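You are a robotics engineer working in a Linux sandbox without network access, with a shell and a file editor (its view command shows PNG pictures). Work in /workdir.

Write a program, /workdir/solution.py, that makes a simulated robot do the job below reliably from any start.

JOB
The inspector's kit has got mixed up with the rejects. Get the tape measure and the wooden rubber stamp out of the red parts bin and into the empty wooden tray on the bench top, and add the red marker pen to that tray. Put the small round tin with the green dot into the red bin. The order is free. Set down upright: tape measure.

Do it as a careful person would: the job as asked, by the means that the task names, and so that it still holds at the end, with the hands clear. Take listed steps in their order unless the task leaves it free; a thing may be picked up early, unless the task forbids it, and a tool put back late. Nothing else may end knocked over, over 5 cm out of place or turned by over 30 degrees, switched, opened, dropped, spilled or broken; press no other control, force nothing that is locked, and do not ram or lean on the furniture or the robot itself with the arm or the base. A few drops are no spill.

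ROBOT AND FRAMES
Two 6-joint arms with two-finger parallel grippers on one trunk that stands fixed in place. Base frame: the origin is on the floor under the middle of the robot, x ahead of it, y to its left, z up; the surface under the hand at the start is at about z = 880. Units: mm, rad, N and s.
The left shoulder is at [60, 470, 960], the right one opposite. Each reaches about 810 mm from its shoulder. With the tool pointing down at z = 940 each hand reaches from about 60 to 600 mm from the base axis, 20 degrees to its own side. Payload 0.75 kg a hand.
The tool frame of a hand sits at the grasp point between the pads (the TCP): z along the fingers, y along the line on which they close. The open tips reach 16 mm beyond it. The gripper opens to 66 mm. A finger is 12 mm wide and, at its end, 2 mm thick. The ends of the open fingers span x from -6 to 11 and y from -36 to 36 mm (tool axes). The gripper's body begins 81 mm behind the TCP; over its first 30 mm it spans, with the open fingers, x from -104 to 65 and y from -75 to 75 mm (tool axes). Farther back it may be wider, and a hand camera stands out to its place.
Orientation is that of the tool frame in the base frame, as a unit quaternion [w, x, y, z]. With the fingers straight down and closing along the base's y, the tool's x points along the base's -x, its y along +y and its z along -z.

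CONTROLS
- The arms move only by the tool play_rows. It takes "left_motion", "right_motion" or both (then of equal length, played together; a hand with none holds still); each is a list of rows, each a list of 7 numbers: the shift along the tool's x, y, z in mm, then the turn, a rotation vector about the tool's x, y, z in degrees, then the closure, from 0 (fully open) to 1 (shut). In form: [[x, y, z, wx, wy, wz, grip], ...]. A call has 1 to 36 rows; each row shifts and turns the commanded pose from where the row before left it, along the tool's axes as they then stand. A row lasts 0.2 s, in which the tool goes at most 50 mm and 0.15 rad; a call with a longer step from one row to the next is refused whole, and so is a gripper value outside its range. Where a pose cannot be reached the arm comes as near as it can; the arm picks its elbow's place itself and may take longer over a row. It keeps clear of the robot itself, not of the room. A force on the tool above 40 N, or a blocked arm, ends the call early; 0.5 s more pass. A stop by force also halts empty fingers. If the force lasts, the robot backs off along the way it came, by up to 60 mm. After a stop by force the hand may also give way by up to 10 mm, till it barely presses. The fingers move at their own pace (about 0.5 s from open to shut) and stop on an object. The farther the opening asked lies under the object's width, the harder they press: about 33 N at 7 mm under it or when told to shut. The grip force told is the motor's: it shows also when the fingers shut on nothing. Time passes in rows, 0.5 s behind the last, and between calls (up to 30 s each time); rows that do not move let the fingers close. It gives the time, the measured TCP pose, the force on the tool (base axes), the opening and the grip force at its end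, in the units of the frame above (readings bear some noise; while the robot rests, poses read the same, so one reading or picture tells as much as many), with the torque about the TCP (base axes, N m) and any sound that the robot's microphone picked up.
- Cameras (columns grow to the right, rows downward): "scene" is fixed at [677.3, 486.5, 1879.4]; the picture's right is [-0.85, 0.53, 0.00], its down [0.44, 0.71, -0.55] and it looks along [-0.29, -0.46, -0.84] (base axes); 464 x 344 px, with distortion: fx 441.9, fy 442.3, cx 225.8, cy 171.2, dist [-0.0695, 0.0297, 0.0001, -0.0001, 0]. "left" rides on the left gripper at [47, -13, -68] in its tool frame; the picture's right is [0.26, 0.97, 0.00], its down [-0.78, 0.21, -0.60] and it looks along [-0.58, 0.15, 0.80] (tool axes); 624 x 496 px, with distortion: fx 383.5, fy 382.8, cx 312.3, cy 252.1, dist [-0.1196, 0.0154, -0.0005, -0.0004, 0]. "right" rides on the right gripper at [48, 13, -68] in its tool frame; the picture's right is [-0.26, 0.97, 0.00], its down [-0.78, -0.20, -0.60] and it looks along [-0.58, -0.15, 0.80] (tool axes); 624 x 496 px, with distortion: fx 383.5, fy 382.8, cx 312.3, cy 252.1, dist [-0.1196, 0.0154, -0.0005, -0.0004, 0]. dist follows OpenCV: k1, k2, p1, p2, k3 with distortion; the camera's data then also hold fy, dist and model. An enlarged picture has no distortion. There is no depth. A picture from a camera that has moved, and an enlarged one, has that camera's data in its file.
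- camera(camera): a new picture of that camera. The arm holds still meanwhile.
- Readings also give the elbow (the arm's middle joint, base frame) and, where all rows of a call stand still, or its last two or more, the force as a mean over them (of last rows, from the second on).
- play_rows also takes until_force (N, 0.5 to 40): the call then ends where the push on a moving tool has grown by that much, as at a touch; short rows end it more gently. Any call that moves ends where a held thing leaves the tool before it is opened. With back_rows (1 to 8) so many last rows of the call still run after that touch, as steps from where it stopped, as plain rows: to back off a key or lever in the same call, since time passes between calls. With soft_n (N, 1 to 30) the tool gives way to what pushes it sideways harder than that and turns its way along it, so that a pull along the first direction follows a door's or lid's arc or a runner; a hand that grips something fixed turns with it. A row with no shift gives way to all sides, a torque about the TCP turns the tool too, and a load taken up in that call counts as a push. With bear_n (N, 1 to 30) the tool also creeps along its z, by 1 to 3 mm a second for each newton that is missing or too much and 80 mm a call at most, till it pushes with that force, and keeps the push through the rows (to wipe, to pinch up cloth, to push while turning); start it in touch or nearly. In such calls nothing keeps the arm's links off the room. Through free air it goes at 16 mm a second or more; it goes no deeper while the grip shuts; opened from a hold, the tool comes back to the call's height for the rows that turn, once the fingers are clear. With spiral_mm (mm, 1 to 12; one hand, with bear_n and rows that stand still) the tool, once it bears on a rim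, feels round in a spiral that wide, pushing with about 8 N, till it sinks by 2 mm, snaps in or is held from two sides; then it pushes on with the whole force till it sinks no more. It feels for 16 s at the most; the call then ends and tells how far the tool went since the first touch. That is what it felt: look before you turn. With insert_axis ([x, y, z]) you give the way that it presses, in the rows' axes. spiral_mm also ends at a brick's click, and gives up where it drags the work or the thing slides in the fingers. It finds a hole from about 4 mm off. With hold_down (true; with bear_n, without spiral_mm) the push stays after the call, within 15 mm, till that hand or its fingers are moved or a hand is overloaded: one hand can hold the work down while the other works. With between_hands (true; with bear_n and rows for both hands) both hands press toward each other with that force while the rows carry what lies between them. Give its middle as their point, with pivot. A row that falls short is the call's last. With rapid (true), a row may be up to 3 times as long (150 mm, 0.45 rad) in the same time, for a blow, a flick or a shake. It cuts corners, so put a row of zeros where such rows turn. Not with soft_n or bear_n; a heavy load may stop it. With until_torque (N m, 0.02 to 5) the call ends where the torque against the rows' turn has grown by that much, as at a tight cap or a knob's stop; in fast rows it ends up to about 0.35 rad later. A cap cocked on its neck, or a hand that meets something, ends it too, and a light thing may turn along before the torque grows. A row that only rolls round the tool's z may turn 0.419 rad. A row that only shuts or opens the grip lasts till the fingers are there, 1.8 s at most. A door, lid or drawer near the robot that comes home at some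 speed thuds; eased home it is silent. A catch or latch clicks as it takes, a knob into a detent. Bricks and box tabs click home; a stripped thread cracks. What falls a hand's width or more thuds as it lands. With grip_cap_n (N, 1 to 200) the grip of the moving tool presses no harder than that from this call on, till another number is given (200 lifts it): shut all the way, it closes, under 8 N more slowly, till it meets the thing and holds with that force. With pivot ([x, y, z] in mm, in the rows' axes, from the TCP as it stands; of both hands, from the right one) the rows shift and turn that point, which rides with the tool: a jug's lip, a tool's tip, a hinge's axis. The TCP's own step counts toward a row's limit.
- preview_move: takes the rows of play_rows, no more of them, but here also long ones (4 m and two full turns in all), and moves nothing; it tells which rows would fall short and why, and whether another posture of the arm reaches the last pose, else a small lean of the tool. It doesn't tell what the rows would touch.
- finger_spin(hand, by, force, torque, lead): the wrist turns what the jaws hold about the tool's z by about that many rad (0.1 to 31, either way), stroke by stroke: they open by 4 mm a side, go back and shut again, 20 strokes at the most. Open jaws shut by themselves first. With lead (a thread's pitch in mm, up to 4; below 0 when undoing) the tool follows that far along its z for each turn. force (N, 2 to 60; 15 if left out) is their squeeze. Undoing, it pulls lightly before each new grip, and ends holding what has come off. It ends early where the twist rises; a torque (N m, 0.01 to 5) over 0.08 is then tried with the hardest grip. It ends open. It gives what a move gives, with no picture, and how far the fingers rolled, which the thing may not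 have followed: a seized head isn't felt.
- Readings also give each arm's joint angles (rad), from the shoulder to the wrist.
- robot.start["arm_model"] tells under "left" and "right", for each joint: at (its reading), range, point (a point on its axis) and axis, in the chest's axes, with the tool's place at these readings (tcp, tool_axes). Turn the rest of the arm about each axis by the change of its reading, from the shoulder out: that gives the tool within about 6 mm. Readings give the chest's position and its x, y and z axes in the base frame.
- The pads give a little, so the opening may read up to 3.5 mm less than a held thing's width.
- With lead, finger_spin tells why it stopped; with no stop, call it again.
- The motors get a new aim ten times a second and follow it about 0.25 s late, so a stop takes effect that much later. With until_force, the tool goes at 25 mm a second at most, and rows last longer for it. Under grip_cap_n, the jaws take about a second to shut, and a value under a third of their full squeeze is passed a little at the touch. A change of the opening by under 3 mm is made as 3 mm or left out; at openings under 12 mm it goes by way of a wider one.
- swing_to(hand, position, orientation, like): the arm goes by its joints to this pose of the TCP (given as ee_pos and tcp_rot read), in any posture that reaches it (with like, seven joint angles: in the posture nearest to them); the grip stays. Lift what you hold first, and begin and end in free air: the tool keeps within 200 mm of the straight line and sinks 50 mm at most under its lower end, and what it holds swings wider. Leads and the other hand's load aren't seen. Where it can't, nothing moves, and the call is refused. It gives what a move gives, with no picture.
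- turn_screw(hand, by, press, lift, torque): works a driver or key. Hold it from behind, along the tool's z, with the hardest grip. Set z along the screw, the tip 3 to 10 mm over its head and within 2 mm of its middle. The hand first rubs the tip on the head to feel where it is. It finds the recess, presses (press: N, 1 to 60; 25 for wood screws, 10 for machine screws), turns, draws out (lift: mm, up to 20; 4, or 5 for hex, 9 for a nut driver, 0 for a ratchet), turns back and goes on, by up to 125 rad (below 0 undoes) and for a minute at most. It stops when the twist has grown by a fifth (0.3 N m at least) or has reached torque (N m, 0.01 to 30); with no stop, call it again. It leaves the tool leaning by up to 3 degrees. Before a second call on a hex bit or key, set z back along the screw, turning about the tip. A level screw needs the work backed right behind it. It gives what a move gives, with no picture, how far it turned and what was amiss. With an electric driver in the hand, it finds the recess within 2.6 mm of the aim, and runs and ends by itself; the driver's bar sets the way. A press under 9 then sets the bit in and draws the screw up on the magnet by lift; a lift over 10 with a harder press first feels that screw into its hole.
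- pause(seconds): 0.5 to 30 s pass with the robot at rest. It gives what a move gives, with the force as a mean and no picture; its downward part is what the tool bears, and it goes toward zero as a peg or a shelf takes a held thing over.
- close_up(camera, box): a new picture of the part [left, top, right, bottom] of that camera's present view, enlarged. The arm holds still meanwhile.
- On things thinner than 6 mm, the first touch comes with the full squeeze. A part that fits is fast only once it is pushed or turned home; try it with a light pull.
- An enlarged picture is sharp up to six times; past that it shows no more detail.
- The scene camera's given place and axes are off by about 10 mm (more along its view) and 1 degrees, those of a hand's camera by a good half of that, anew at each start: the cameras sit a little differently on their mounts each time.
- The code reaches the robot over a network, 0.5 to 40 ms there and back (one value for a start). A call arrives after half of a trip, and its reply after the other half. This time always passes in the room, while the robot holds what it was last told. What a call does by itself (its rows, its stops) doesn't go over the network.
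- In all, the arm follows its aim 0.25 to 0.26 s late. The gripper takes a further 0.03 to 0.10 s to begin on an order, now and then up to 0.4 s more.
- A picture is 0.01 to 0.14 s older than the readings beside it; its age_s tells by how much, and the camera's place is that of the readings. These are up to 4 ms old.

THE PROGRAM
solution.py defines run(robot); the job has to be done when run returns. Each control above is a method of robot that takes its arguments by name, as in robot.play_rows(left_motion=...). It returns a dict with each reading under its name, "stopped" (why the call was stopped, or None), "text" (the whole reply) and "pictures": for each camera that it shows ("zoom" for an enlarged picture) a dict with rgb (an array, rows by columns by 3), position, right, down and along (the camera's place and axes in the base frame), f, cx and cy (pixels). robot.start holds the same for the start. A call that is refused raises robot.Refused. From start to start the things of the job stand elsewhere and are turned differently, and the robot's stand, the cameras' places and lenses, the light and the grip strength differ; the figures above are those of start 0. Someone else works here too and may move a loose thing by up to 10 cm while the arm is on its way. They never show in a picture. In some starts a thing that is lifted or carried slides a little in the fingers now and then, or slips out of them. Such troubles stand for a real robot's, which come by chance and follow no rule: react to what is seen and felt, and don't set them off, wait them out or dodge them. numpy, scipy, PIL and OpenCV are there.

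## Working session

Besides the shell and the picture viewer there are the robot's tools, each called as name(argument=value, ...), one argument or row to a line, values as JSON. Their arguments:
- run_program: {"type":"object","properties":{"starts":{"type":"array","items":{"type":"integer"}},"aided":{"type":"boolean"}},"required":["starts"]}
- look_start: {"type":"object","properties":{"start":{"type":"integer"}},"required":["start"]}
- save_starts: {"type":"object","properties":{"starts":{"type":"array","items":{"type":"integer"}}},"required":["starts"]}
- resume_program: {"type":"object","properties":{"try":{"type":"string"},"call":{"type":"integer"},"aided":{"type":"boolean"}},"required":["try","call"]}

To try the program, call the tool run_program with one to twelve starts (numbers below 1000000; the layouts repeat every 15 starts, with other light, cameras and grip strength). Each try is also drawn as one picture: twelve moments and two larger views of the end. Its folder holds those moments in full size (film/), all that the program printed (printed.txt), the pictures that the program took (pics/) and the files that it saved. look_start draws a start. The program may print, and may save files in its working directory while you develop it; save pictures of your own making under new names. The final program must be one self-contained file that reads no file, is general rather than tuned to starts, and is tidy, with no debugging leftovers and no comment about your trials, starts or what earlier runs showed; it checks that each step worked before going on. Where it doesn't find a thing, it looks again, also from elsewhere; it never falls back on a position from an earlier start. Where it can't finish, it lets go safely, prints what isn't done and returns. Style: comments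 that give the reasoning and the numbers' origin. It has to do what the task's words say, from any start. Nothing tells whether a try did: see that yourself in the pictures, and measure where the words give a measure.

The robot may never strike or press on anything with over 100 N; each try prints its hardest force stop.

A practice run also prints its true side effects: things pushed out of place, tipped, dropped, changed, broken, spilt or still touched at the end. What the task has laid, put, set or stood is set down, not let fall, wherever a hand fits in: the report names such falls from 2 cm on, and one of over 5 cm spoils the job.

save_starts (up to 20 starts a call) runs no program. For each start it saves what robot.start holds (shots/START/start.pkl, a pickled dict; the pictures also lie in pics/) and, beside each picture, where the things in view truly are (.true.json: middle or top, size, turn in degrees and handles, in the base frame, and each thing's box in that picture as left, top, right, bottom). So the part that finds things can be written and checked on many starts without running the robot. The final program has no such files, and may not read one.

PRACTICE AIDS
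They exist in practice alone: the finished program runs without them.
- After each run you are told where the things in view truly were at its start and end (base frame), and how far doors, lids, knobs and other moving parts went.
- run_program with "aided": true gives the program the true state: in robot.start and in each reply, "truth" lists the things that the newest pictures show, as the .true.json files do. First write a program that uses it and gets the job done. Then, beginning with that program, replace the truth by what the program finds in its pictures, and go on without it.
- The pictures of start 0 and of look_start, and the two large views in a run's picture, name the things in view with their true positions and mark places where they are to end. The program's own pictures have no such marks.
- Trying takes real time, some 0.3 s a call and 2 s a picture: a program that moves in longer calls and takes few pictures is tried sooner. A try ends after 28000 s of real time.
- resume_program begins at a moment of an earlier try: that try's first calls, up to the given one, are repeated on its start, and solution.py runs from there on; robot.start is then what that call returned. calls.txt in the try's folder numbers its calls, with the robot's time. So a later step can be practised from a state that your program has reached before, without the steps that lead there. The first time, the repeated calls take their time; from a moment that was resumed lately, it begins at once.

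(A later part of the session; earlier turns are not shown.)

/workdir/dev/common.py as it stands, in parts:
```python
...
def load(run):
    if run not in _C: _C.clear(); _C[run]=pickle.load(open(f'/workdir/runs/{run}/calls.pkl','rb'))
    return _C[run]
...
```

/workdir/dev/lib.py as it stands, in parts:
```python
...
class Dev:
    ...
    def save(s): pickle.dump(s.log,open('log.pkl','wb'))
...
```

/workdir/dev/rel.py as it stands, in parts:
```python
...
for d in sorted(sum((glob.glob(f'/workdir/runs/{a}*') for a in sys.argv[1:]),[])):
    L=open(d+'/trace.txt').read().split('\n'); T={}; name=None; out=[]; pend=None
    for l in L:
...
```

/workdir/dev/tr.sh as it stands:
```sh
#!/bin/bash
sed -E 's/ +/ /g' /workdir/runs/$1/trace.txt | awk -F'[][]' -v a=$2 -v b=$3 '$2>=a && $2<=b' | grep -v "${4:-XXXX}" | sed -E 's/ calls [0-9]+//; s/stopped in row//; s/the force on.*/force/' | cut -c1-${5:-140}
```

run_program(
  starts=[200,201,202,203,204,205,206,207,208,209],
)

```text
start 200: the program ran to its end; ended at 273 s after 151 calls; force stops 0; side effects: none; picture: runs/019_start200/film.png
truly, at the start (base frame, mm): tape measure middle [430.0, 120.0, 917.0], turned -90.0 degrees; wooden tray top [418.0, -54.0, 884.0], turned 95.0 degrees; rubber stamp middle [515.0, 120.0, 923.0], turned -90.0 degrees; marker pen middle [497.0, -292.0, 889.0], turned -57.0 degrees; green-dot desiccant tin middle [374.0, 389.0, 887.0], turned -42.0 degrees; reject bin top [470.0, 120.0, 884.0], turned -90.0 degrees; reject bin middle [470.0, 120.0, 942.0], turned -90.0 degrees; empty wooden tray middle [418.0, -54.0, 893.0], turned 95.0 degrees; brass cartridge middle [642.0, -510.0, 893.0], turned 3.0 degrees; right bench drawer middle [449.0, -400.0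, 752.0], slid to 0.0 (shut 0.0, open 360.0)
truly, at the end (base frame, mm): tape measure middle [349.0, -29.0, 922.0], turned -177.0 degrees; wooden tray top [418.0, -54.0, 884.0], turned 95.0 degrees; rubber stamp middle [435.0, -20.0, 928.0], turned 168.0 degrees; marker pen middle [419.0, -77.0, 899.0], turned 5.0 degrees; green-dot desiccant tin middle [461.0, 103.0, 891.0], turned -102.0 degrees; reject bin top [467.0, 121.0, 884.0], turned -90.0 degrees; bench scale tare button middle [611.0, 420.0, 944.0], slid to -0.0 (shut 0.0, open 2.0); reject bin middle [467.0, 121.0, 942.0], turned -90.0 degrees; brass cartridge middle [642.0, -510.0, 893.0], turned 3.0 degrees; right bench drawer middle [449.0, -400.0, 752.0], slid to 0.0 (shut 0.0, open 360.0); left bench drawer middle [449.0, 500.0, 752.0], slid to 0.0 (shut 0.0, open 360.0); brass cartridge middle [664.0, -510.0, 893.0], turned 3.0 degrees; brass cartridge middle [642.0, -250.0, 897.0], turned 3.0 degrees; brass cartridge middle [685.0, -510.0, 893.0], turned 3.0 degrees
truly, parts that move: right bench drawer slides from 0 (shut) to 360 (open) mm: 0 at the start, 0 to 0 on the way, 0 at the end; bench scale tare button slides from 0 (shut) to 2 (open) mm: -0 at the start, -0 to -0 on the way, -0 at the end; left bench drawer slides from 0 (shut) to 360 (open) mm: 0 at the start, 0 to 0 on the way, 0 at the end
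the marker pen is not where it was

start 201: the program ran to its end; ended at 410 s after 238 calls; force stops 3, the hardest at 40 N; side effects: none; picture: runs/019_start201/film.png
truly, at the start (base frame, mm): tape measure middle [380.0, 70.0, 917.0], turned -90.0 degrees; wooden tray top [357.0, -126.0, 884.0], turned 77.0 degrees; rubber stamp middle [465.0, 70.0, 923.0], turned -90.0 degrees; marker pen middle [413.0, -321.0, 889.0], turned 81.0 degrees; green-dot desiccant tin middle [378.0, 352.0, 887.0], turned -130.0 degrees; reject bin top [420.0, 70.0, 884.0], turned -90.0 degrees; bench scale tare button middle [561.0, 370.0, 944.0], slid to -0.0 (shut 0.0, open 2.0); brass cartridge middle [592.0, -560.0, 893.0], turned 3.0 degrees; brass cartridge middle [614.0, -560.0, 893.0], turned 3.0 degrees; left bench drawer middle [399.0, 450.0, 752.0], slid to 0.0 (shut 0.0, open 360.0); right bench drawer middle [399.0, -450.0, 752.0], slid to 0.0 (shut 0.0, open 360.0); brass cartridge middle [592.0, -300.0, 897.0], turned 3.0 degrees; metal frame middle [700.0, -300.0, 1045.0], turned -90.0 degrees; lot card middle [600.0, 640.0, 881.0], turned -90.0 degrees; brass cartridge middle [635.0, -560.0, 893.0], turned 3.0 degrees; empty wooden tray middle [357.0, -126.0, 893.0], turned 77.0 degrees
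truly, at the end (base frame, mm): tape measure middle [325.0, -94.0, 922.0], turned -13.0 degrees; wooden tray top [357.0, -126.0, 884.0], turned 77.0 degrees; rubber stamp middle [270.0, -114.0, 928.0], turned -89.0 degrees; marker pen middle [361.0, -149.0, 899.0], turned 167.0 degrees; green-dot desiccant tin middle [427.0, 85.0, 891.0], turned -56.0 degrees; reject bin top [420.0, 70.0, 884.0], turned -90.0 degrees; bench scale tare button middle [561.0, 370.0, 944.0], slid to -0.0 (shut 0.0, open 2.0); brass cartridge middle [592.0, -300.0, 897.0], turned 3.0 degrees; brass cartridge middle [592.0, -560.0, 893.0], turned 3.0 degrees; brass cartridge middle [614.0, -560.0, 893.0], turned 3.0 degrees; metal frame middle [700.0, -300.0, 1045.0], turned -90.0 degrees; left bench drawer middle [399.0, 450.0, 752.0], slid to 0.0 (shut 0.0, open 360.0); right bench drawer middle [399.0, -450.0, 752.0], slid to 0.0 (shut 0.0, open 360.0); brass cartridge middle [614.0, -300.0, 897.0], turned 3.0 degrees; empty wooden tray middle [357.0, -126.0, 893.0], turned 77.0 degrees; brass cartridge middle [635.0, -300.0, 897.0], turned 3.0 degrees
truly, parts that move: bench scale tare button slides from 0 (shut) to 2 (open) mm: -0 at the start, -0 to -0 on the way, -0 at the end; left bench drawer slides from 0 (shut) to 360 (open) mm: 0 at the start, 0 to 0 on the way, 0 at the end; right bench drawer slides from 0 (shut) to 360 (open) mm: 0 at the start, 0 to 0 on the way, 0 at the end
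the marker pen lies otherwise than planned for

start 202: the program ran to its end; ended at 281 s after 159 calls; force stops 0; side effects: none; picture: runs/019_start202/film.png
truly, at the start (base frame, mm): tape measure middle [380.0, 170.0, 917.0], turned -90.0 degrees; wooden tray top [420.0, -30.0, 884.0], turned -90.0 degrees; rubber stamp middle [465.0, 170.0, 923.0], turned -90.0 degrees; marker pen middle [364.0, -209.0, 889.0], turned -143.0 degrees; green-dot desiccant tin middle [350.0, 334.0, 887.0], turned 89.0 degrees; reject bin middle [420.0, 170.0, 942.0], turned -90.0 degrees; brass cartridge middle [592.0, -460.0, 893.0], turned 3.0 degrees; empty wooden tray middle [420.0, -30.0, 893.0], turned -90.0 degrees; brass cartridge middle [614.0, -460.0, 893.0], turned 3.0 degrees; brass cartridge middle [635.0, -460.0, 893.0], turned 3.0 degrees; brass cartridge middle [657.0, -460.0, 893.0], turned 3.0 degrees; brass cartridge middle [614.0, -660.0, 893.0], turned 3.0 degrees; brass cartridge middle [592.0, -660.0, 893.0], turned 3.0 degrees
truly, at the end (base frame, mm): tape measure middle [356.0, -3.0, 922.0], turned -180.0 degrees; wooden tray top [420.0, -30.0, 884.0], turned -90.0 degrees; rubber stamp middle [437.0, -4.0, 928.0], turned -155.0 degrees; marker pen middle [413.0, -51.0, 898.0], turned 180.0 degrees; green-dot desiccant tin middle [407.0, 194.0, 891.0], turned 61.0 degrees; reject bin top [414.0, 171.0, 884.0], turned -90.0 degrees; bench scale tare button middle [561.0, 470.0, 944.0], slid to -0.0 (shut 0.0, open 2.0); reject bin middle [414.0, 171.0, 942.0], turned -90.0 degrees; brass cartridge middle [592.0, -460.0, 893.0], turned 3.0 degrees; brass cartridge middle [614.0, -460.0, 893.0], turned 3.0 degrees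; brass cartridge middle [635.0, -460.0, 893.0], turned 3.0 degrees; right bench drawer middle [399.0, -350.0, 752.0], slid to 0.0 (shut 0.0, open 360.0); left bench drawer middle [399.0, 550.0, 752.0], slid to 0.0 (shut 0.0, open 360.0); brass cartridge middle [657.0, -460.0, 893.0], turned 3.0 degrees; lot 2208 steel can middle [696.0, 310.0, 971.0], turned 90.0 degrees; brass cartridge middle [592.0, -200.0, 897.0], turned 3.0 degrees
truly, parts that move: left bench drawer slides from 0 (shut) to 360 (open) mm: 0 at the start, 0 to 0 on the way, 0 at the end; bench scale tare button slides from 0 (shut) to 2 (open) mm: -0 at the start, -0 to -0 on the way, -0 at the end; right bench drawer slides from 0 (shut) to 360 (open) mm: 0 at the start, 0 to 0 on the way, 0 at the end
the fingers missed the tin

start 203: the program ran to its end; ended at 354 s after 183 calls; force stops 0; side effects: none; picture: runs/019_start203/film.png
truly, at the start (base frame, mm): tape measure middle [380.0, 120.0, 917.0], turned -90.0 degrees; wooden tray top [420.0, -80.0, 884.0], turned -90.0 degrees; rubber stamp middle [465.0, 120.0, 923.0], turned -90.0 degrees; marker pen middle [473.0, -350.0, 889.0], turned -158.0 degrees; green-dot desiccant tin middle [472.0, 265.0, 887.0], turned -83.0 degrees; bench scale tare button middle [561.0, 420.0, 944.0], slid to -0.0 (shut 0.0, open 2.0); brass cartridge middle [592.0, -510.0, 893.0], turned 3.0 degrees; brass cartridge middle [614.0, -510.0, 893.0], turned 3.0 degrees; left bench drawer middle [399.0, 500.0, 752.0], slid to 0.0 (shut 0.0, open 360.0); brass cartridge middle [635.0, -510.0, 893.0], turned 3.0 degrees; brass cartridge middle [592.0, -250.0, 897.0], turned 3.0 degrees; reject bin middle [420.0, 120.0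, 942.0], turned -90.0 degrees; brass cartridge middle [657.0, -510.0, 893.0], turned 3.0 degrees
truly, at the end (base frame, mm): tape measure middle [424.0, -53.0, 922.0], turned 1.0 degrees; wooden tray top [420.0, -80.0, 884.0], turned -90.0 degrees; rubber stamp middle [340.0, -45.0, 928.0], turned -179.0 degrees; marker pen middle [416.0, -103.0, 898.0], turned -179.0 degrees; green-dot desiccant tin middle [436.0, 154.0, 891.0], turned 17.0 degrees; reject bin top [417.0, 123.0, 884.0], turned -90.0 degrees; bench scale tare button middle [561.0, 420.0, 944.0], slid to -0.0 (shut 0.0, open 2.0); brass cartridge middle [592.0, -510.0, 893.0], turned 3.0 degrees; reject bin middle [417.0, 123.0, 942.0], turned -90.0 degrees; brass cartridge middle [614.0, -510.0, 893.0], turned 3.0 degrees; left bench drawer middle [399.0, 500.0, 752.0], slid to 0.0 (shut 0.0, open 360.0); right bench drawer middle [399.0, -400.0, 752.0], slid to 0.0 (shut 0.0, open 360.0); brass cartridge middle [592.0, -250.0, 897.0], turned 3.0 degrees; brass cartridge middle [635.0, -510.0, 893.0], turned 3.0 degrees; brass cartridge middle [657.0, -510.0, 893.0], turned 3.0 degrees; metal frame middle [700.0, -250.0, 1045.0], turned -90.0 degrees
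truly, parts that move: bench scale tare button slides from 0 (shut) to 2 (open) mm: -0 at the start, -0 to -0 on the way, -0 at the end; left bench drawer slides from 0 (shut) to 360 (open) mm: 0 at the start, 0 to 0 on the way, 0 at the end; right bench drawer slides from 0 (shut) to 360 (open) mm: 0 at the start, 0 to 0 on the way, 0 at the end; can lid turns from 0 (shut) to 103 (open) degrees: 103 at the start, 103 to 103 on the way, 103 at the end
the marker pen is not between the fingers
the marker pen is not where it was

start 204: the program ran to its end; ended at 361 s after 200 calls; force stops 4, the hardest at 40 N; side effects: none; picture: runs/019_start204/film.png
truly, at the start (base frame, mm): tape measure middle [380.0, 120.0, 917.0], turned -90.0 degrees; wooden tray top [420.0, -80.0, 884.0], turned -90.0 degrees; rubber stamp middle [465.0, 120.0, 923.0], turned -90.0 degrees; marker pen middle [355.0, -263.0, 889.0], turned -64.0 degrees; green-dot desiccant tin middle [315.0, 301.0, 887.0], turned -176.0 degrees; bench scale tare button middle [561.0, 420.0, 944.0], slid to -0.0 (shut 0.0, open 2.0); brass cartridge middle [592.0, -510.0, 893.0], turned 3.0 degrees; brass cartridge middle [614.0, -510.0, 893.0], turned 3.0 degrees; left bench drawer middle [399.0, 500.0, 752.0], slid to 0.0 (shut 0.0, open 360.0); right bench drawer middle [399.0, -400.0, 752.0], slid to 0.0 (shut 0.0, open 360.0); brass cartridge middle [635.0, -510.0, 893.0], turned 3.0 degrees; brass cartridge middle [592.0, -250.0, 897.0], turned 3.0 degrees; reject bin middle [420.0, 120.0, 942.0], turned -90.0 degrees; brass cartridge middle [657.0, -510.0, 893.0], turned 3.0 degrees
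truly, at the end (base frame, mm): tape measure middle [439.0, -57.0, 922.0], turned 1.0 degrees; wooden tray top [420.0, -80.0, 884.0], turned -90.0 degrees; rubber stamp middle [352.0, -37.0, 928.0], turned 180.0 degrees; marker pen middle [415.0, -102.0, 898.0], turned 0.0 degrees; green-dot desiccant tin middle [425.0, 107.0, 891.0], turned -9.0 degrees; reject bin top [417.0, 122.0, 884.0], turned -90.0 degrees; bench scale tare button middle [561.0, 420.0, 944.0], slid to -0.0 (shut 0.0, open 2.0); brass cartridge middle [592.0, -510.0, 893.0], turned 3.0 degrees; brass cartridge middle [614.0, -510.0, 893.0], turned 3.0 degrees; reject bin middle [417.0, 122.0, 942.0], turned -90.0 degrees; right bench drawer middle [399.0, -400.0, 752.0], slid to 0.0 (shut 0.0, open 360.0); left bench drawer middle [399.0, 500.0, 752.0], slid to 0.0 (shut 0.0, open 360.0); brass cartridge middle [635.0, -510.0, 893.0], turned 3.0 degrees; brass cartridge middle [592.0, -250.0, 897.0], turned 3.0 degrees; brass cartridge middle [657.0, -510.0, 893.0], turned 3.0 degrees; metal frame middle [700.0, -250.0, 1045.0], turned -90.0 degrees
truly, parts that move: bench scale tare button slides from 0 (shut) to 2 (open) mm: -0 at the start, -0 to -0 on the way, -0 at the end; left bench drawer slides from 0 (shut) to 360 (open) mm: 0 at the start, 0 to 0 on the way, 0 at the end; right bench drawer slides from 0 (shut) to 360 (open) mm: 0 at the start, 0 to 0 on the way, 0 at the end
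the tin slipped out of the fingers

start 205: the program ran to its end; ended at 399 s after 219 calls; force stops 0; side effects: none; picture: runs/019_start205/film.png
truly, at the start (base frame, mm): tape measure middle [380.0, 70.0, 917.0], turned -90.0 degrees; wooden tray top [420.0, -130.0, 884.0], turned -90.0 degrees; rubber stamp middle [465.0, 70.0, 923.0], turned -90.0 degrees; marker pen middle [363.0, -269.0, 889.0], turned -179.0 degrees; green-dot desiccant tin middle [369.0, 200.0, 887.0], turned -164.0 degrees; reject bin top [420.0, 70.0, 884.0], turned -90.0 degrees; empty wooden tray middle [420.0, -130.0, 893.0], turned -90.0 degrees; bench scale tare button middle [562.0, 370.0, 944.0], slid to -0.0 (shut 0.0, open 2.0); reject bin middle [420.0, 70.0, 942.0], turned -90.0 degrees; left bench drawer middle [399.0, 450.0, 752.0], slid to 0.0 (shut 0.0, open 360.0)
truly, at the end (base frame, mm): tape measure middle [354.0, -94.0, 922.0], turned 1.0 degrees; wooden tray top [421.0, -133.0, 884.0], turned -90.0 degrees; rubber stamp middle [475.0, -100.0, 928.0], turned -6.0 degrees; marker pen middle [417.0, -146.0, 898.0], turned -180.0 degrees; green-dot desiccant tin middle [402.0, 40.0, 891.0], turned -164.0 degrees; reject bin top [420.0, 70.0, 884.0], turned -90.0 degrees; bench scale tare button middle [562.0, 370.0, 944.0], slid to -0.0 (shut 0.0, open 2.0); brass cartridge middle [592.0, -560.0, 893.0], turned 3.0 degrees; brass cartridge middle [592.0, -300.0, 897.0], turned 3.0 degrees; left bench drawer middle [399.0, 450.0, 752.0], slid to 0.0 (shut 0.0, open 360.0); brass cartridge middle [613.0, -560.0, 893.0], turned 3.0 degrees; right bench drawer middle [399.0, -450.0, 752.0], slid to 0.0 (shut 0.0, open 360.0); metal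 frame middle [700.0, -300.0, 1045.0], turned -90.0 degrees; brass cartridge middle [635.0, -560.0, 893.0], turned 3.0 degrees; brass cartridge middle [614.0, -300.0, 897.0], turned 3.0 degrees; brass cartridge middle [635.0, -300.0, 897.0], turned 3.0 degrees
truly, parts that move: bench scale tare button slides from 0 (shut) to 2 (open) mm: -0 at the start, -0 to -0 on the way, -0 at the end; left bench drawer slides from 0 (shut) to 360 (open) mm: 0 at the start, 0 to 0 on the way, 0 at the end; right bench drawer slides from 0 (shut) to 360 (open) mm: 0 at the start, 0 to 0 on the way, 0 at the end; can lid turns from 0 (shut) to 103 (open) degrees: 103 at the start, 103 to 103 on the way, 103 at the end
the marker pen is not where it was

start 206: the program ran to its end; ended at 406 s after 231 calls; force stops 7, the hardest at 40 N; side effects: none; picture: runs/019_start206/film.png
truly, at the start (base frame, mm): tape measure middle [380.0, 70.0, 917.0], turned -90.0 degrees; wooden tray top [351.0, -192.0, 884.0], turned 146.0 degrees; rubber stamp middle [465.0, 70.0, 923.0], turned -90.0 degrees; marker pen middle [457.0, -427.0, 889.0], turned 97.0 degrees; green-dot desiccant tin middle [446.0, 283.0, 887.0], turned -27.0 degrees; reject bin top [420.0, 70.0, 884.0], turned -90.0 degrees; empty wooden tray middle [351.0, -192.0, 893.0], turned 146.0 degrees; bench scale tare button middle [562.0, 370.0, 944.0], slid to -0.0 (shut 0.0, open 2.0); reject bin middle [420.0, 70.0, 942.0], turned -90.0 degrees; left bench drawer middle [399.0, 450.0, 752.0], slid to 0.0 (shut 0.0, open 360.0)
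truly, at the end (base frame, mm): tape measure middle [316.0, -208.0, 922.0], turned -93.0 degrees; wooden tray top [351.0, -192.0, 884.0], turned 145.0 degrees; rubber stamp middle [365.0, -132.0, 928.0], turned -94.0 degrees; marker pen middle [380.0, -202.0, 898.0], turned 55.0 degrees; green-dot desiccant tin middle [439.0, 43.0, 891.0], turned -73.0 degrees; reject bin top [420.0, 69.0, 884.0], turned -90.0 degrees; bench scale tare button middle [562.0, 370.0, 944.0], slid to -0.0 (shut 0.0, open 2.0); empty wooden tray middle [351.0, -192.0, 893.0], turned 145.0 degrees; brass cartridge middle [592.0, -560.0, 893.0], turned 3.0 degrees; brass cartridge middle [592.0, -300.0, 897.0], turned 3.0 degrees; brass cartridge middle [613.0, -560.0, 893.0], turned 3.0 degrees; right bench drawer middle [399.0, -450.0, 752.0], slid to 0.0 (shut 0.0, open 360.0); metal frame middle [700.0, -300.0, 1045.0], turned -90.0 degrees; left bench drawer middle [399.0, 450.0, 752.0], slid to 0.0 (shut 0.0, open 360.0); brass cartridge middle [614.0, -300.0, 897.0], turned 3.0 degrees; brass cartridge middle [635.0, -560.0, 893.0], turned 3.0 degrees
truly, parts that move: bench scale tare button slides from 0 (shut) to 2 (open) mm: -0 at the start, -0 to -0 on the way, -0 at the end; left bench drawer slides from 0 (shut) to 360 (open) mm: 0 at the start, 0 to 0 on the way, 0 at the end; right bench drawer slides from 0 (shut) to 360 (open) mm: 0 at the start, 0 to 0 on the way, 0 at the end

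start 207: the program ran to its end; ended at 314 s after 172 calls; force stops 0; side effects: none; picture: runs/019_start207/film.png
truly, at the start (base frame, mm): tape measure middle [380.0, 70.0, 917.0], turned -90.0 degrees; wooden tray top [405.0, -110.0, 884.0], turned 92.0 degrees; rubber stamp middle [465.0, 70.0, 923.0], turned -90.0 degrees; marker pen middle [299.0, -297.0, 889.0], turned -109.0 degrees; green-dot desiccant tin middle [438.0, 367.0, 887.0], turned 128.0 degrees; reject bin top [420.0, 70.0, 884.0], turned -90.0 degrees; empty wooden tray middle [405.0, -110.0, 893.0], turned 92.0 degrees; reject bin middle [420.0, 70.0, 942.0], turned -90.0 degrees; bench scale tare button middle [562.0, 370.0, 944.0], slid to -0.0 (shut 0.0, open 2.0); left bench drawer middle [399.0, 450.0, 752.0], slid to 0.0 (shut 0.0, open 360.0)
truly, at the end (base frame, mm): tape measure middle [337.0, -72.0, 922.0], turned 2.0 degrees; wooden tray top [404.0, -109.0, 884.0], turned 92.0 degrees; rubber stamp middle [414.0, -84.0, 928.0], turned -178.0 degrees; marker pen middle [402.0, -129.0, 898.0], turned -178.0 degrees; green-dot desiccant tin middle [416.0, 57.0, 891.0], turned 68.0 degrees; reject bin top [420.0, 70.0, 884.0], turned -90.0 degrees; bench scale tare button middle [562.0, 370.0, 944.0], slid to -0.0 (shut 0.0, open 2.0); brass cartridge middle [592.0, -300.0, 897.0], turned 3.0 degrees; brass cartridge middle [592.0, -560.0, 893.0], turned 3.0 degrees; brass cartridge middle [613.0, -560.0, 893.0], turned 3.0 degrees; right bench drawer middle [399.0, -450.0, 752.0], slid to 0.0 (shut 0.0, open 360.0); left bench drawer middle [399.0, 450.0, 752.0], slid to 0.0 (shut 0.0, open 360.0); metal frame middle [700.0, -300.0, 1045.0],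 turned -90.0 degrees; brass cartridge middle [614.0, -300.0, 897.0], turned 3.0 degrees; brass cartridge middle [635.0, -300.0, 897.0], turned 3.0 degrees; brass cartridge middle [635.0, -560.0, 893.0], turned 3.0 degrees
truly, parts that move: bench scale tare button slides from 0 (shut) to 2 (open) mm: -0 at the start, -0 to -0 on the way, -0 at the end; left bench drawer slides from 0 (shut) to 360 (open) mm: 0 at the start, 0 to 0 on the way, 0 at the end; right bench drawer slides from 0 (shut) to 360 (open) mm: 0 at the start, 0 to 0 on the way, 0 at the end

start 208: the program ran to its end; ended at 255 s after 146 calls; force stops 0; side effects: none; picture: runs/019_start208/film.png
truly, at the start (base frame, mm): tape measure middle [380.0, 120.0, 917.0], turned -90.0 degrees; wooden tray top [389.0, -76.0, 884.0], turned 84.0 degrees; rubber stamp middle [465.0, 120.0, 923.0], turned -90.0 degrees; marker pen middle [416.0, -222.0, 889.0], turned -26.0 degrees; green-dot desiccant tin middle [471.0, 260.0, 887.0], turned -11.0 degrees; bench scale tare button middle [561.0, 420.0, 944.0], slid to -0.0 (shut 0.0, open 2.0); brass cartridge middle [592.0, -510.0, 893.0], turned 3.0 degrees; brass cartridge middle [614.0, -510.0, 893.0], turned 3.0 degrees; left bench drawer middle [399.0, 500.0, 752.0], slid to 0.0 (shut 0.0, open 360.0); right bench drawer middle [399.0, -400.0, 752.0], slid to 0.0 (shut 0.0, open 360.0); brass cartridge middle [635.0, -510.0, 893.0], turned 3.0 degrees; brass cartridge middle [592.0, -250.0, 897.0], turned 3.0 degrees; reject bin middle [420.0, 120.0, 942.0], turned -90.0 degrees; brass cartridge middle [657.0, -510.0, 893.0], turned 3.0 degrees
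truly, at the end (base frame, mm): tape measure middle [326.0, -43.0, 922.0], turned 145.0 degrees; wooden tray top [389.0, -75.0, 884.0], turned 84.0 degrees; rubber stamp middle [415.0, -51.0, 928.0], turned -151.0 degrees; marker pen middle [379.0, -100.0, 898.0], turned -6.0 degrees; green-dot desiccant tin middle [412.0, 86.0, 891.0], turned -85.0 degrees; reject bin top [419.0, 120.0, 884.0], turned -90.0 degrees; bench scale tare button middle [561.0, 420.0, 944.0], slid to -0.0 (shut 0.0, open 2.0); brass cartridge middle [592.0, -510.0, 893.0], turned 3.0 degrees; reject bin middle [419.0, 120.0, 942.0], turned -90.0 degrees; brass cartridge middle [614.0, -510.0, 893.0], turned 3.0 degrees; left bench drawer middle [399.0, 500.0, 752.0], slid to 0.0 (shut 0.0, open 360.0); right bench drawer middle [399.0, -400.0, 752.0], slid to 0.0 (shut 0.0, open 360.0); brass cartridge middle [592.0, -250.0, 897.0], turned 3.0 degrees; brass cartridge middle [635.0, -510.0, 893.0], turned 3.0 degrees; brass cartridge middle [657.0, -510.0, 893.0], turned 3.0 degrees; metal frame middle [700.0, -250.0, 1045.0], turned -90.0 degrees
truly, parts that move: bench scale tare button slides from 0 (shut) to 2 (open) mm: -0 at the start, -0 to -0 on the way, -0 at the end; left bench drawer slides from 0 (shut) to 360 (open) mm: 0 at the start, 0 to 0 on the way, 0 at the end; right bench drawer slides from 0 (shut) to 360 (open) mm: 0 at the start, 0 to 0 on the way, 0 at the end

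start 209: the program ran to its end; ended at 391 s after 204 calls; force stops 0; side effects: none; picture: runs/019_start209/film.png
truly, at the start (base frame, mm): tape measure middle [380.0, 70.0, 917.0], turned -90.0 degrees; wooden tray top [377.0, -188.0, 884.0], turned -68.0 degrees; rubber stamp middle [465.0, 70.0, 923.0], turned -90.0 degrees; marker pen middle [314.0, -380.0, 889.0], turned 32.0 degrees; green-dot desiccant tin middle [343.0, 364.0, 887.0], turned -27.0 degrees; reject bin top [420.0, 70.0, 884.0], turned -90.0 degrees; empty wooden tray middle [377.0, -188.0, 893.0], turned -68.0 degrees; bench scale tare button middle [561.0, 370.0, 944.0], slid to -0.0 (shut 0.0, open 2.0); reject bin middle [420.0, 70.0, 942.0], turned -90.0 degrees; metal frame middle [700.0, -300.0, 1045.0], turned -90.0 degrees; brass cartridge middle [592.0, -300.0, 897.0], turned 3.0 degrees; brass cartridge middle [614.0, -300.0, 897.0], turned 3.0 degrees; left bench drawer middle [399.0, 450.0, 752.0], slid to 0.0 (shut 0.0, open 360.0)
truly, at the end (base frame, mm): tape measure middle [407.0, -148.0, 922.0], turned 143.0 degrees; wooden tray top [377.0, -188.0, 884.0], turned -68.0 degrees; rubber stamp middle [308.0, -198.0, 928.0], turned -146.0 degrees; marker pen middle [394.0, -211.0, 898.0], turned 21.0 degrees; green-dot desiccant tin middle [413.0, 53.0, 891.0], turned -42.0 degrees; reject bin top [420.0, 70.0, 884.0], turned -90.0 degrees; bench scale tare button middle [561.0, 370.0, 944.0], slid to -0.0 (shut 0.0, open 2.0); empty wooden tray middle [377.0, -188.0, 893.0], turned -68.0 degrees; brass cartridge middle [592.0, -560.0, 893.0], turned 3.0 degrees; brass cartridge middle [592.0, -300.0, 897.0], turned 3.0 degrees; brass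 cartridge middle [614.0, -560.0, 893.0], turned 3.0 degrees; right bench drawer middle [399.0, -450.0, 752.0], slid to 0.0 (shut 0.0, open 360.0); left bench drawer middle [399.0, 450.0, 752.0], slid to 0.0 (shut 0.0, open 360.0); metal frame middle [700.0, -300.0, 1045.0], turned -90.0 degrees; brass cartridge middle [614.0, -300.0, 897.0], turned 3.0 degrees; brass cartridge middle [635.0, -560.0, 893.0], turned 3.0 degrees
truly, parts that move: bench scale tare button slides from 0 (shut) to 2 (open) mm: -0 at the start, -0 to -0 on the way, -0 at the end; left bench drawer slides from 0 (shut) to 360 (open) mm: 0 at the start, 0 to 0 on the way, 0 at the end; right bench drawer slides from 0 (shut) to 360 (open) mm: 0 at the start, 0 to 0 on the way, 0 at the end
```

```bash
cd /workdir && cp solution.py solution_019.py && ls runs/019_start201 runs/019_start201/film && python3 -c "
from PIL import Image
print(Image.open('runs/019_start201/film.png').size)
import glob
for f in sorted(glob.glob('runs/019_start201/film/*'))[-3:]: print(f, Image.open(f).size if f.endswith(('png','jpg')) else '')"
```

```text
runs/019_start201:
calls.txt
film
film.png
pics
printed.txt
solution.py

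runs/019_start201/film:
00_0s.png
01_26s.png
02_54s.png
03_71s.png
04_88s.png
05_131s.png
06_154s.png
07_199s.png
08_237s.png
09_284s.png
10_352s.png
11_410s.png
(1280, 1000)
runs/019_start201/film/09_284s.png (640, 400)
runs/019_start201/film/10_352s.png (640, 400)
runs/019_start201/film/11_410s.png (640, 400)
```

View /workdir/runs/019_start201/film.png

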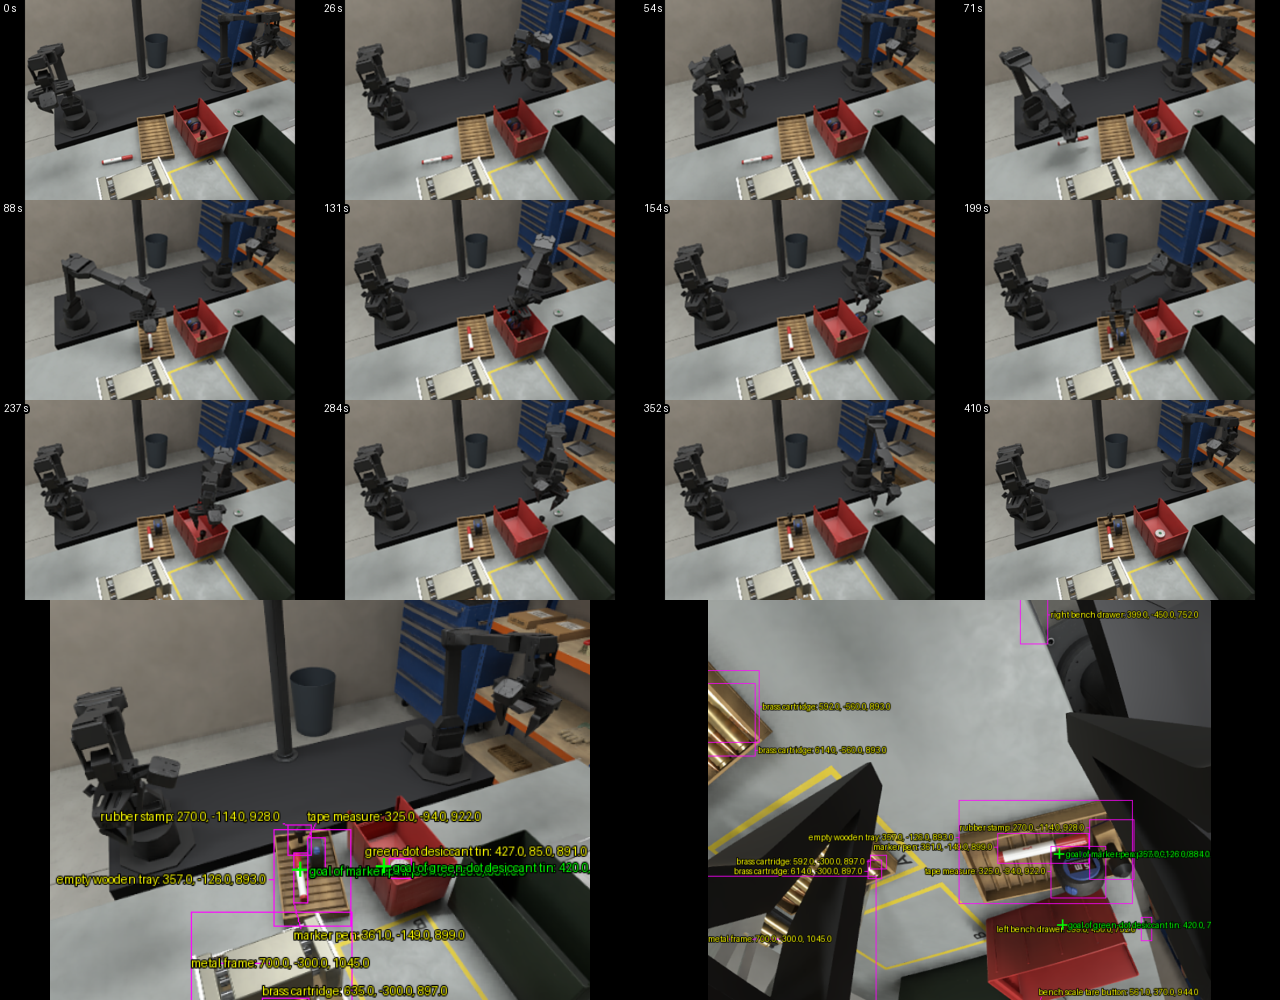

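```bash
cd /workdir && ls -d runs/0*/ | wc -l; ls runs/*/trace.txt | wc -l; grep -B1 -H "slipped out" runs/*/trace.txt | grep -v "^--" | sed -E 's/runs\///; s/\/trace.txt//; s/ +/ /g; s/SETBACK [a-z_]* the//; s/out of the fingers//' | cut -c1-150 | awk '/slipped/{print prev " ||" $3} {prev=$0}' 
```

```text
75
52
012_start16-[69] TRUTH tape [402.0, 116.0, 900.0] -112.0 90 884.0 | held-model [ -28. -4. -116.] tilt 9 gap 0.0 ||measure
013_start31-[115] TRUTH tin [432.0, 304.0, 887.0] -122.0 0 880.0 | held-model [ 3. -3. -24.] tilt 1 gap 0.0 ||slipped
013_start31-[131] TRUTH tin [430.0, 303.0, 887.0] -123.0 0 880.0 | held-model [ 1. -4. -22.] tilt 1 gap 0.0 ||slipped
013_start31-[146] TRUTH tin [427.0, 302.0, 887.0] -136.0 0 880.0 | held-model [ 0. -3. -104.] tilt 1 gap 0.0 ||slipped
013_start31-[161] TRUTH tin [425.0, 304.0, 887.0] -133.0 0 880.0 | held-model [ -2. -2. -22.] tilt 1 gap 0.0 ||slipped
015_start18-[159] TRUTH tin [301.0, 300.0, 887.0] -60.0 0 880.0 | held-model [ 3. -2. -95.] tilt 0 gap 0.0 ||slipped
015_start31-[162] TRUTH tin [431.0, 303.0, 887.0] -145.0 0 880.0 | held-model [ 1. -9. -114.] tilt 1 gap 0.0 ||slipped
016_start38-[60] TRUTH tape [379.0, 122.0, 917.0] -91.0 1 884.0 | held-model [ 1. 0. -87.] tilt 0 gap 0.0 ||measure
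018_start104-[115] TRUTH tape [382.0, 85.0, 917.0] -81.0 1 884.0 | held-model [ 0. 11. -93.] tilt 1 gap 0.0 ||measure
018_start104-[162] TRUTH tape [304.0, -82.0, 913.0] 118.0 1 880.0 | held-model [ -1. -1. -77.] tilt 0 gap 0.0 ||measure
018_start47-[132] TRUTH tin [408.0, 408.0, 887.0] -149.0 0 880.0 | held-model [ 4. 253. -161.] tilt 2 gap 0.0 ||slipped
018_start49-[147] TRUTH tin [342.0, 318.0, 887.0] 135.0 0 880.0 | held-model [ -8. 5. -24.] tilt 1 gap 0.0 ||slipped
```

```bash
cd /workdir && grep -h "TEXT" runs/01[2-8]*/trace.txt | sed -E 's/^\[[0-9]+\] //; s/[0-9.-]+/N/g' | sort | uniq -c | sort -rn | head -12 | cut -c1-200; grep -h "STOPPED" runs/01[2-8]*/trace.txt | sed -E 's/^\[[0-9]+\] //; s/[0-9.-]+/N/g' | sort | uniq -c | sort -rn | head -12 | cut -c1-200; cat runs/018_start104/calls.txt | sed -n '113,117p' | cut -c1-400
```

```text
      1 TEXT right hand out of reach, approached as far as the arm can: row N (row N: the arm can't take that pose from this posture; short by N mm and N rad)
      1 TEXT heard: thud
     96 STOPPED stopped in row N (left hand): the force on the tool passed its limit at N N (the readings are from after the 
     11 STOPPED stopped in row N (left hand): the held thing left the tool; the commanded pose is now the measured one
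      8 STOPPED stopped in row N (left hand): the force on the tool passed its limit at N N (the readings are from after the
      5 STOPPED stopped in row N (right hand): the force on the tool passed its limit at N N (the readings are from after the
      1 STOPPED stopped in row N (right hand): the held thing left the tool; the commanded pose is now the measured one
113 219.7 s play_rows
114 221.3 s play_rows
115 223.3 s play_rows
116 224.5 s play_rows
117 227.0 s play_rows
```

```bash
cd /workdir && sed -n '66,82p' runs/012_start16/calls.txt; dev/tr.sh 012_start16 66 82 XXXX 170 | head -40; ls runs/012_start16/pics | sed -n '10,40p' | tr '\n' ' '
```

```text
66 115.9 s play_rows
67 117.5 s play_rows
68 117.5 s camera
69 120.0 s play_rows
70 121.4 s play_rows
71 123.6 s play_rows
72 127.6 s play_rows
73 128.5 s play_rows
74 128.5 s camera
75 131.1 s play_rows
76 135.2 s play_rows
77 136.2 s play_rows
78 136.2 s camera
79 139.6 s play_rows
80 140.5 s play_rows
81 140.6 s camera
82 146.6 s play_rows
[66] TRUTH tape [428.0, 120.0, 917.0] -90.0 1 884.0
[66] opening left 0 -> 31.6 26.3
[66] === PUT tape left
[67] TRUTH tape [428.0, 120.0, 918.0] -89.0 1 884.0 | held-model [ 1. -2. -23.] tilt 0 gap 31.6
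[67] move left [426.2 118.2 968.1] yaw-90 lean-15 side0 err [ 0.5 -0.9 -1.6] 0.3deg gap 31.6 F [-22. 24. -9.]
[68] look left [426.8 117.2 966.4] yaw-90 lean-15 side-0 gap 31.6 n=38 med=0.18 bin [466.5 121.8] -1 tray [397.3 -87.2] -1
[69] STOPPED  6 (left hand): the held thing left the tool; the commanded pose is now the measured one
[69] TRUTH tape [402.0, 116.0, 900.0] -112.0 90 884.0 | held-model [ -28. -4. -116.] tilt 9 gap 0.0
[69] SETBACK move the tape measure slipped out of the fingers
[70] opening left 66.0 -> 66.0 0.0
[71] move left [ 427.4 117.3 1135. ] yaw-88 lean1 side16 err [-0.4 1.7 -1.2] 0.3deg gap 66.0 F [-0. 0. -8.]
[73] move left [ 353.8 135.7 1135. ] yaw0 lean0 side0 err [-0.7 0. -0.1] 0.2deg gap 66.0 F [ 10. -13. 6.]
[74] look left [ 351.4 134.3 1134.4] yaw0 lean-0 side-0 gap 66.0 n=224 med=0.73 bin [466. 123.1] -0 tray [396.7 -86.8] -1
[74] sight stamp [508.3 123.4 923. ] 94 tilt 0 1.0 [0. 0.5 0.5]
[74] missing tape
[74] sight tin [425.8 310. 887. ] 11 tilt 0 1.0 [ 0. 1. -0.]
[75] move left [ 351.4 134.3 1150. ] yaw0 lean-0 side-0 err [-0. 0.6 0.8] 0.1deg gap 66.0 F [-18. 18. -19.]
[77] move left [ 320. 430. 1150.] yaw-75 lean0 side0 err [-0.1 0.5 -0.1] 0.4deg gap 66.0 F [13. -0. 9.]
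[78] look left [ 318.7 430.7 1149. ] yaw-75 lean0 side-0 gap 66.0 n=155 med=1.19 bin [467. 111.7] 1 tray [396.3 -86.2] -1
[78] sight pen [ 395. -135.7 898. ] -177 tilt 0 0.37 [-0.1 0.1 0.2]
[78] missing tape
[78] sight tin [426.8 300. 887. ] 11 tilt 0 1.0 [ 0. 0.9 -0. ]
[80] move right [ 320. -450. 1150.] yaw75 lean0 side0 err [ 0.5 0.4 -0.9] 0.2deg gap 65.7 F [ 4. -1. 8.]
[81] look right [ 320.9 -449.5 1149.2] yaw75 lean0 side-0 gap 65.7 n=199 med=0.38 bin [463.9 115. ] 1 tray [396.1 -86. ] -1
[81] sight pen [ 390.9 -108.7 898. ] 179 tilt 0 1.0 [-0. 0.9 0.9]
[81] missing tape
007_right.png 011_left.json 011_left.png 019_right.json 019_right.png 027_left.json 027_left.png 035_right.json 035_right.png 038_right.json 038_right.png 045_right.json 045_right.png 049_right.json 049_right.png 054_right.json 054_right.png 060_right.json 060_right.png 065_right.json 065_right.png 073_left.json 073_left.png 075_left.json 075_left.png 081_left.json 081_left.png 084_left.json 084_left.png 092_left.json 092_left.png 
```

```bash
cd /workdir && python3 - <<'E'
from PIL import Image, ImageOps
import numpy as np
a=Image.open('runs/012_start16/pics/081_left.png').convert('RGB'); b=Image.open('runs/012_start16/pics/073_left.png').convert('RGB')
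im=Image.new('RGB',(1248,496)); im.paste(a,(0,0)); im.paste(b,(624,0))
im=Image.fromarray((255*(np.array(im)/255.)**0.6).astype(np.uint8)); im.save('viz/a.png')
E
```

```text
(no output)
```

View /workdir/viz/a.png

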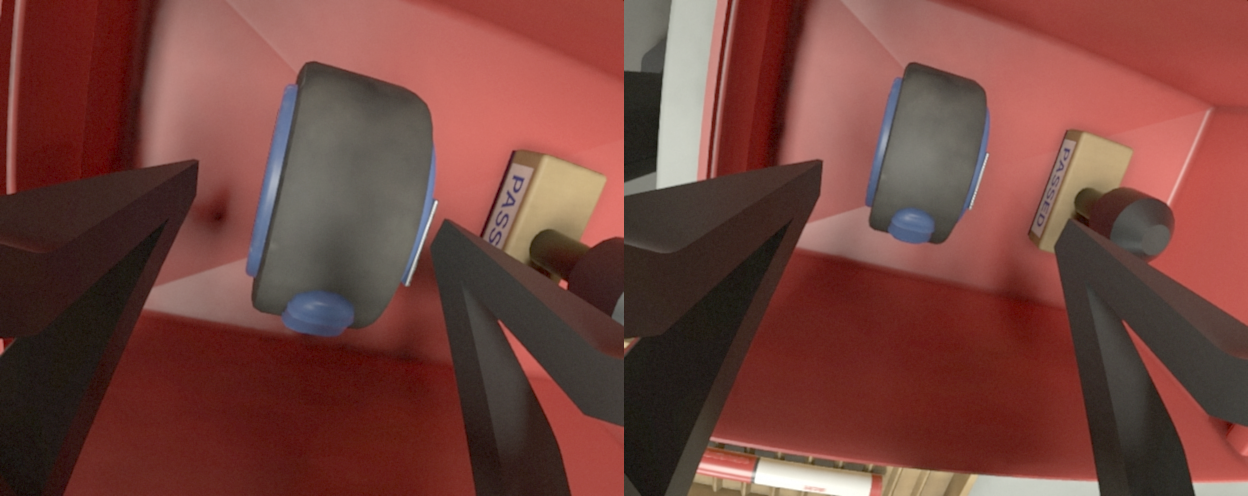

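```bash
cd /workdir && ls runs/012_start16/pics | grep png | tr '\n' ' ' | cut -c1-700; python3 - <<'E'
from PIL import Image, ImageOps
import numpy as np
import glob
fs=[f for f in sorted(glob.glob('runs/012_start16/pics/*left.png')) if int(f.split('/')[-1][:3])>=84][:6]
print(fs)
im=Image.new('RGB',(1872,992))
for k,f in enumerate(fs): im.paste(Image.open(f).convert('RGB'),(624*(k%3),496*(k//3)))
im=Image.fromarray((255*(np.array(im)/255.)**0.6).astype(np.uint8)).resize((1404,744)); im.save('viz/a.png')
E
```

```text
000_left.png 000_right.png 000_scene.png 004_left.png 007_right.png 011_left.png 019_right.png 027_left.png 035_right.png 038_right.png 045_right.png 049_right.png 054_right.png 060_right.png 065_right.png 073_left.png 075_left.png 081_left.png 084_left.png 092_left.png 097_left.png 100_right.png 104_left.png 111_right.png 119_left.png 123_left.png 128_left.png 132_left.png 139_left.png 149_left.png 153_left.png 159_left.png 161_left.png 165_left.png 168_left.png 174_left.png 179_left.png 184_left.png 188_left.png 193_left.png 196_left.png 203_right.png 
['runs/012_start16/pics/084_left.png', 'runs/012_start16/pics/092_left.png', 'runs/012_start16/pics/097_left.png', 'runs/012_start16/pics/104_left.png', 'runs/012_start16/pics/119_left.png', 'runs/012_start16/pics/123_left.png']
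```

View /workdir/viz/a.png

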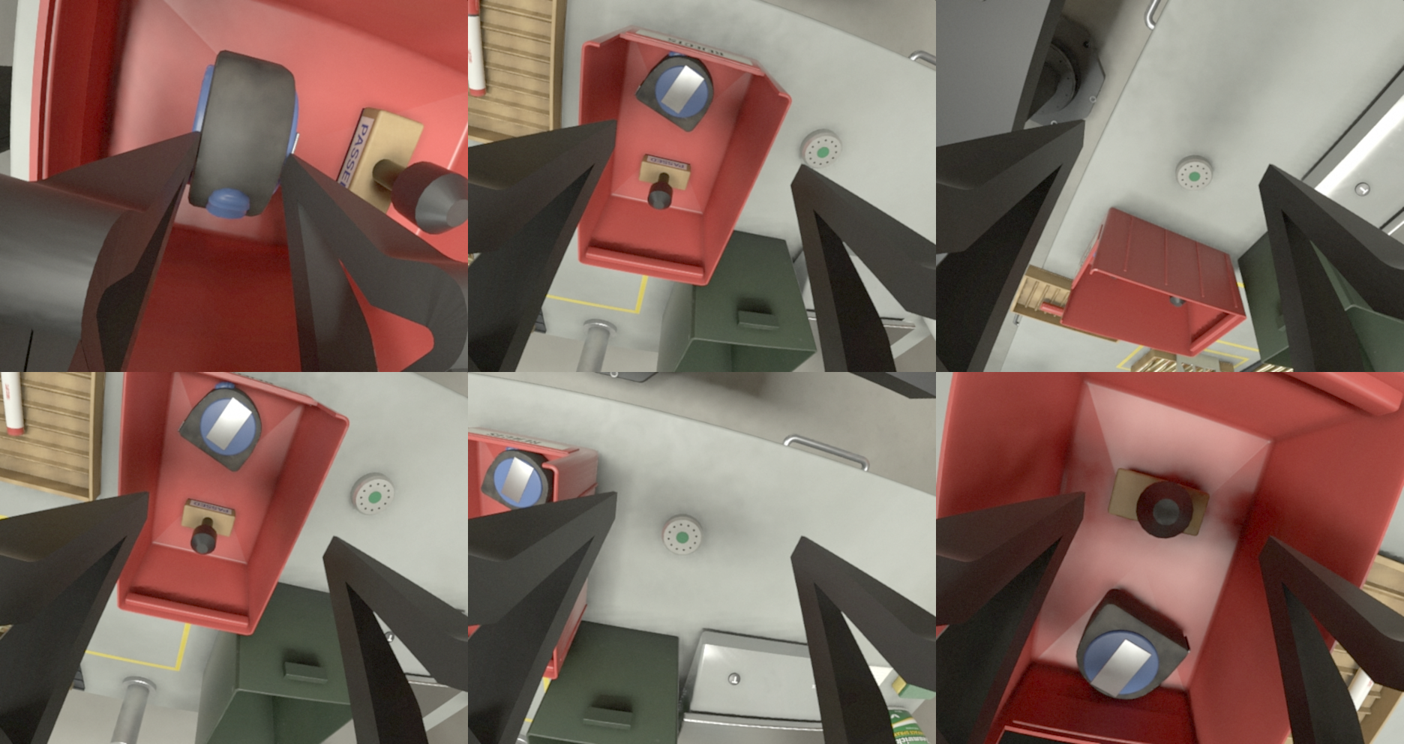

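```bash
cd /workdir && ls dev | tr '\n' ' '; cat dev/ov2.py | head -30; python3 - <<'E'
import pickle,sys
sys.path.insert(0,'/workdir')
c=pickle.load(open('runs/012_start16/calls.pkl','rb'))
n=0
for k,kw,r in c:
    if k=='world':
        if kw[0][0] in (74,98,101,102,103,104,105): 
            try:
                w=pickle.loads(kw[0][3]); print(kw[0][:3], list(w))
            except Exception as e: print(kw[0][:3],e)
E
grep -n "look left" runs/012_start16/trace.txt | sed -n '6,14p' | cut -c1-130
```

```text
__pycache__ a1.py a10.py a11.py a2.py a3.py a4.py a5.py a6.py a7.py a8.py a9.py armrows.pkl cat.py common.py ds.py e1.py e2.py e2p.py e2r.py e3.py e4.py e5.py e6.py e7.py e8.py e9.py fit_bin.py fit_finger.py fit_kin.py fit_kin2.py lib.py obs.pkl ov.py ov2.py poses.pkl rel.py res_find.pkl res_moved.pkl res_old.pkl res_track_find.pkl res_track_neg.pkl res_track_neg_find.pkl sl.py sub.py t1.py t10.py t11.py t12.py t13.py t14.py t15.py t16.py t17.py t18.py t19.py t2.py t20.py t21.py t3.py t30.py t31.py t32.py t4.py t5.py t6.py t7.py t8.py t9.py tr.sh trace.py vis.py worlds.pkl import sys,cv2,numpy as np,glob
ims=[]
for a in sys.argv[1:]:
    run,ns=a.split(':'); d=glob.glob(f'/workdir/runs/{run}')[0]
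    ims+=[cv2.imread(f'{d}/ov/{int(n):04d}.jpg') for n in ns.split(',')]
n=min(len(ims),3 if len(ims)<=9 else 4)
ims+=[np.zeros_like(ims[0])]*(-len(ims)%n)
g=np.vstack([np.hstack(ims[k:k+n]) for k in range(0,len(ims),n)]); sc=min(1,1500/g.shape[1])
cv2.imwrite('/workdir/viz/a.png',cv2.resize(g,None,fx=sc,fy=sc,interpolation=cv2.INTER_AREA))
(74, 'left', 66.0) ['state', 'covariance', 'poses', 'lost', 'bin_to_anchor', 'told_mounts', 'mounts', 'greys', 'support', 'fit', 'gain', 'carrying', 'truth']
(104, 'left', 66.0) ['state', 'covariance', 'poses', 'lost', 'bin_to_anchor', 'told_mounts', 'mounts', 'greys', 'support', 'fit', 'gain', 'carrying', 'truth']
83:[65] look left [425.7 117.9 943. ] yaw-90 lean-15 side0 gap 66.0 n=0 med=0.00 bin [466.6 121.7] -1 tray [397.4 -87.3] -1
90:[68] look left [426.8 117.2 966.4] yaw-90 lean-15 side-0 gap 31.6 n=38 med=0.18 bin [466.5 121.8] -1 tray [397.3 -87.2] -1
97:[74] look left [ 351.4  134.3 1134.4] yaw0 lean-0 side-0 gap 66.0 n=224 med=0.73 bin [466.  123.1] -0 tray [396.7 -86.8] -1
103:[78] look left [ 318.7  430.7 1149. ] yaw-75 lean0 side-0 gap 66.0 n=155 med=1.19 bin [467.  111.7] 1 tray [396.3 -86.2] -1
112:[84] look left [ 384.5  135.1 1137.3] yaw-0 lean1 side-1 gap 66.0 n=208 med=0.28 bin [460.2 124.5] -0 tray [396.4 -86.2] -1
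125:[96] look left [ 329.6  299.4 1142.2] yaw-0 lean-10 side0 gap 66.0 n=111 med=3.30 bin [461.4 123.6] -0 tray [395.  -86.5] -1
130:[99] look left [ 502.   120.8 1008.5] yaw-177 lean-21 side0 gap 66.0 n=69 med=0.50 bin [461.6 123.9] -0 tray [395.4 -86.6] -1
134:[104] look left [502.3 123.7 952.2] yaw179 lean-20 side-0 gap 66.0 n=0 med=0.00 bin [461.6 123.9] -0 tray [395.4 -86.6] -1
141:[107] look left [502.  123.3 971.6] yaw179 lean-20 side-0 gap 26.7 n=0 med=0.00 bin [461.6 123.9] -0 tray [395.4 -86.6] -1
```

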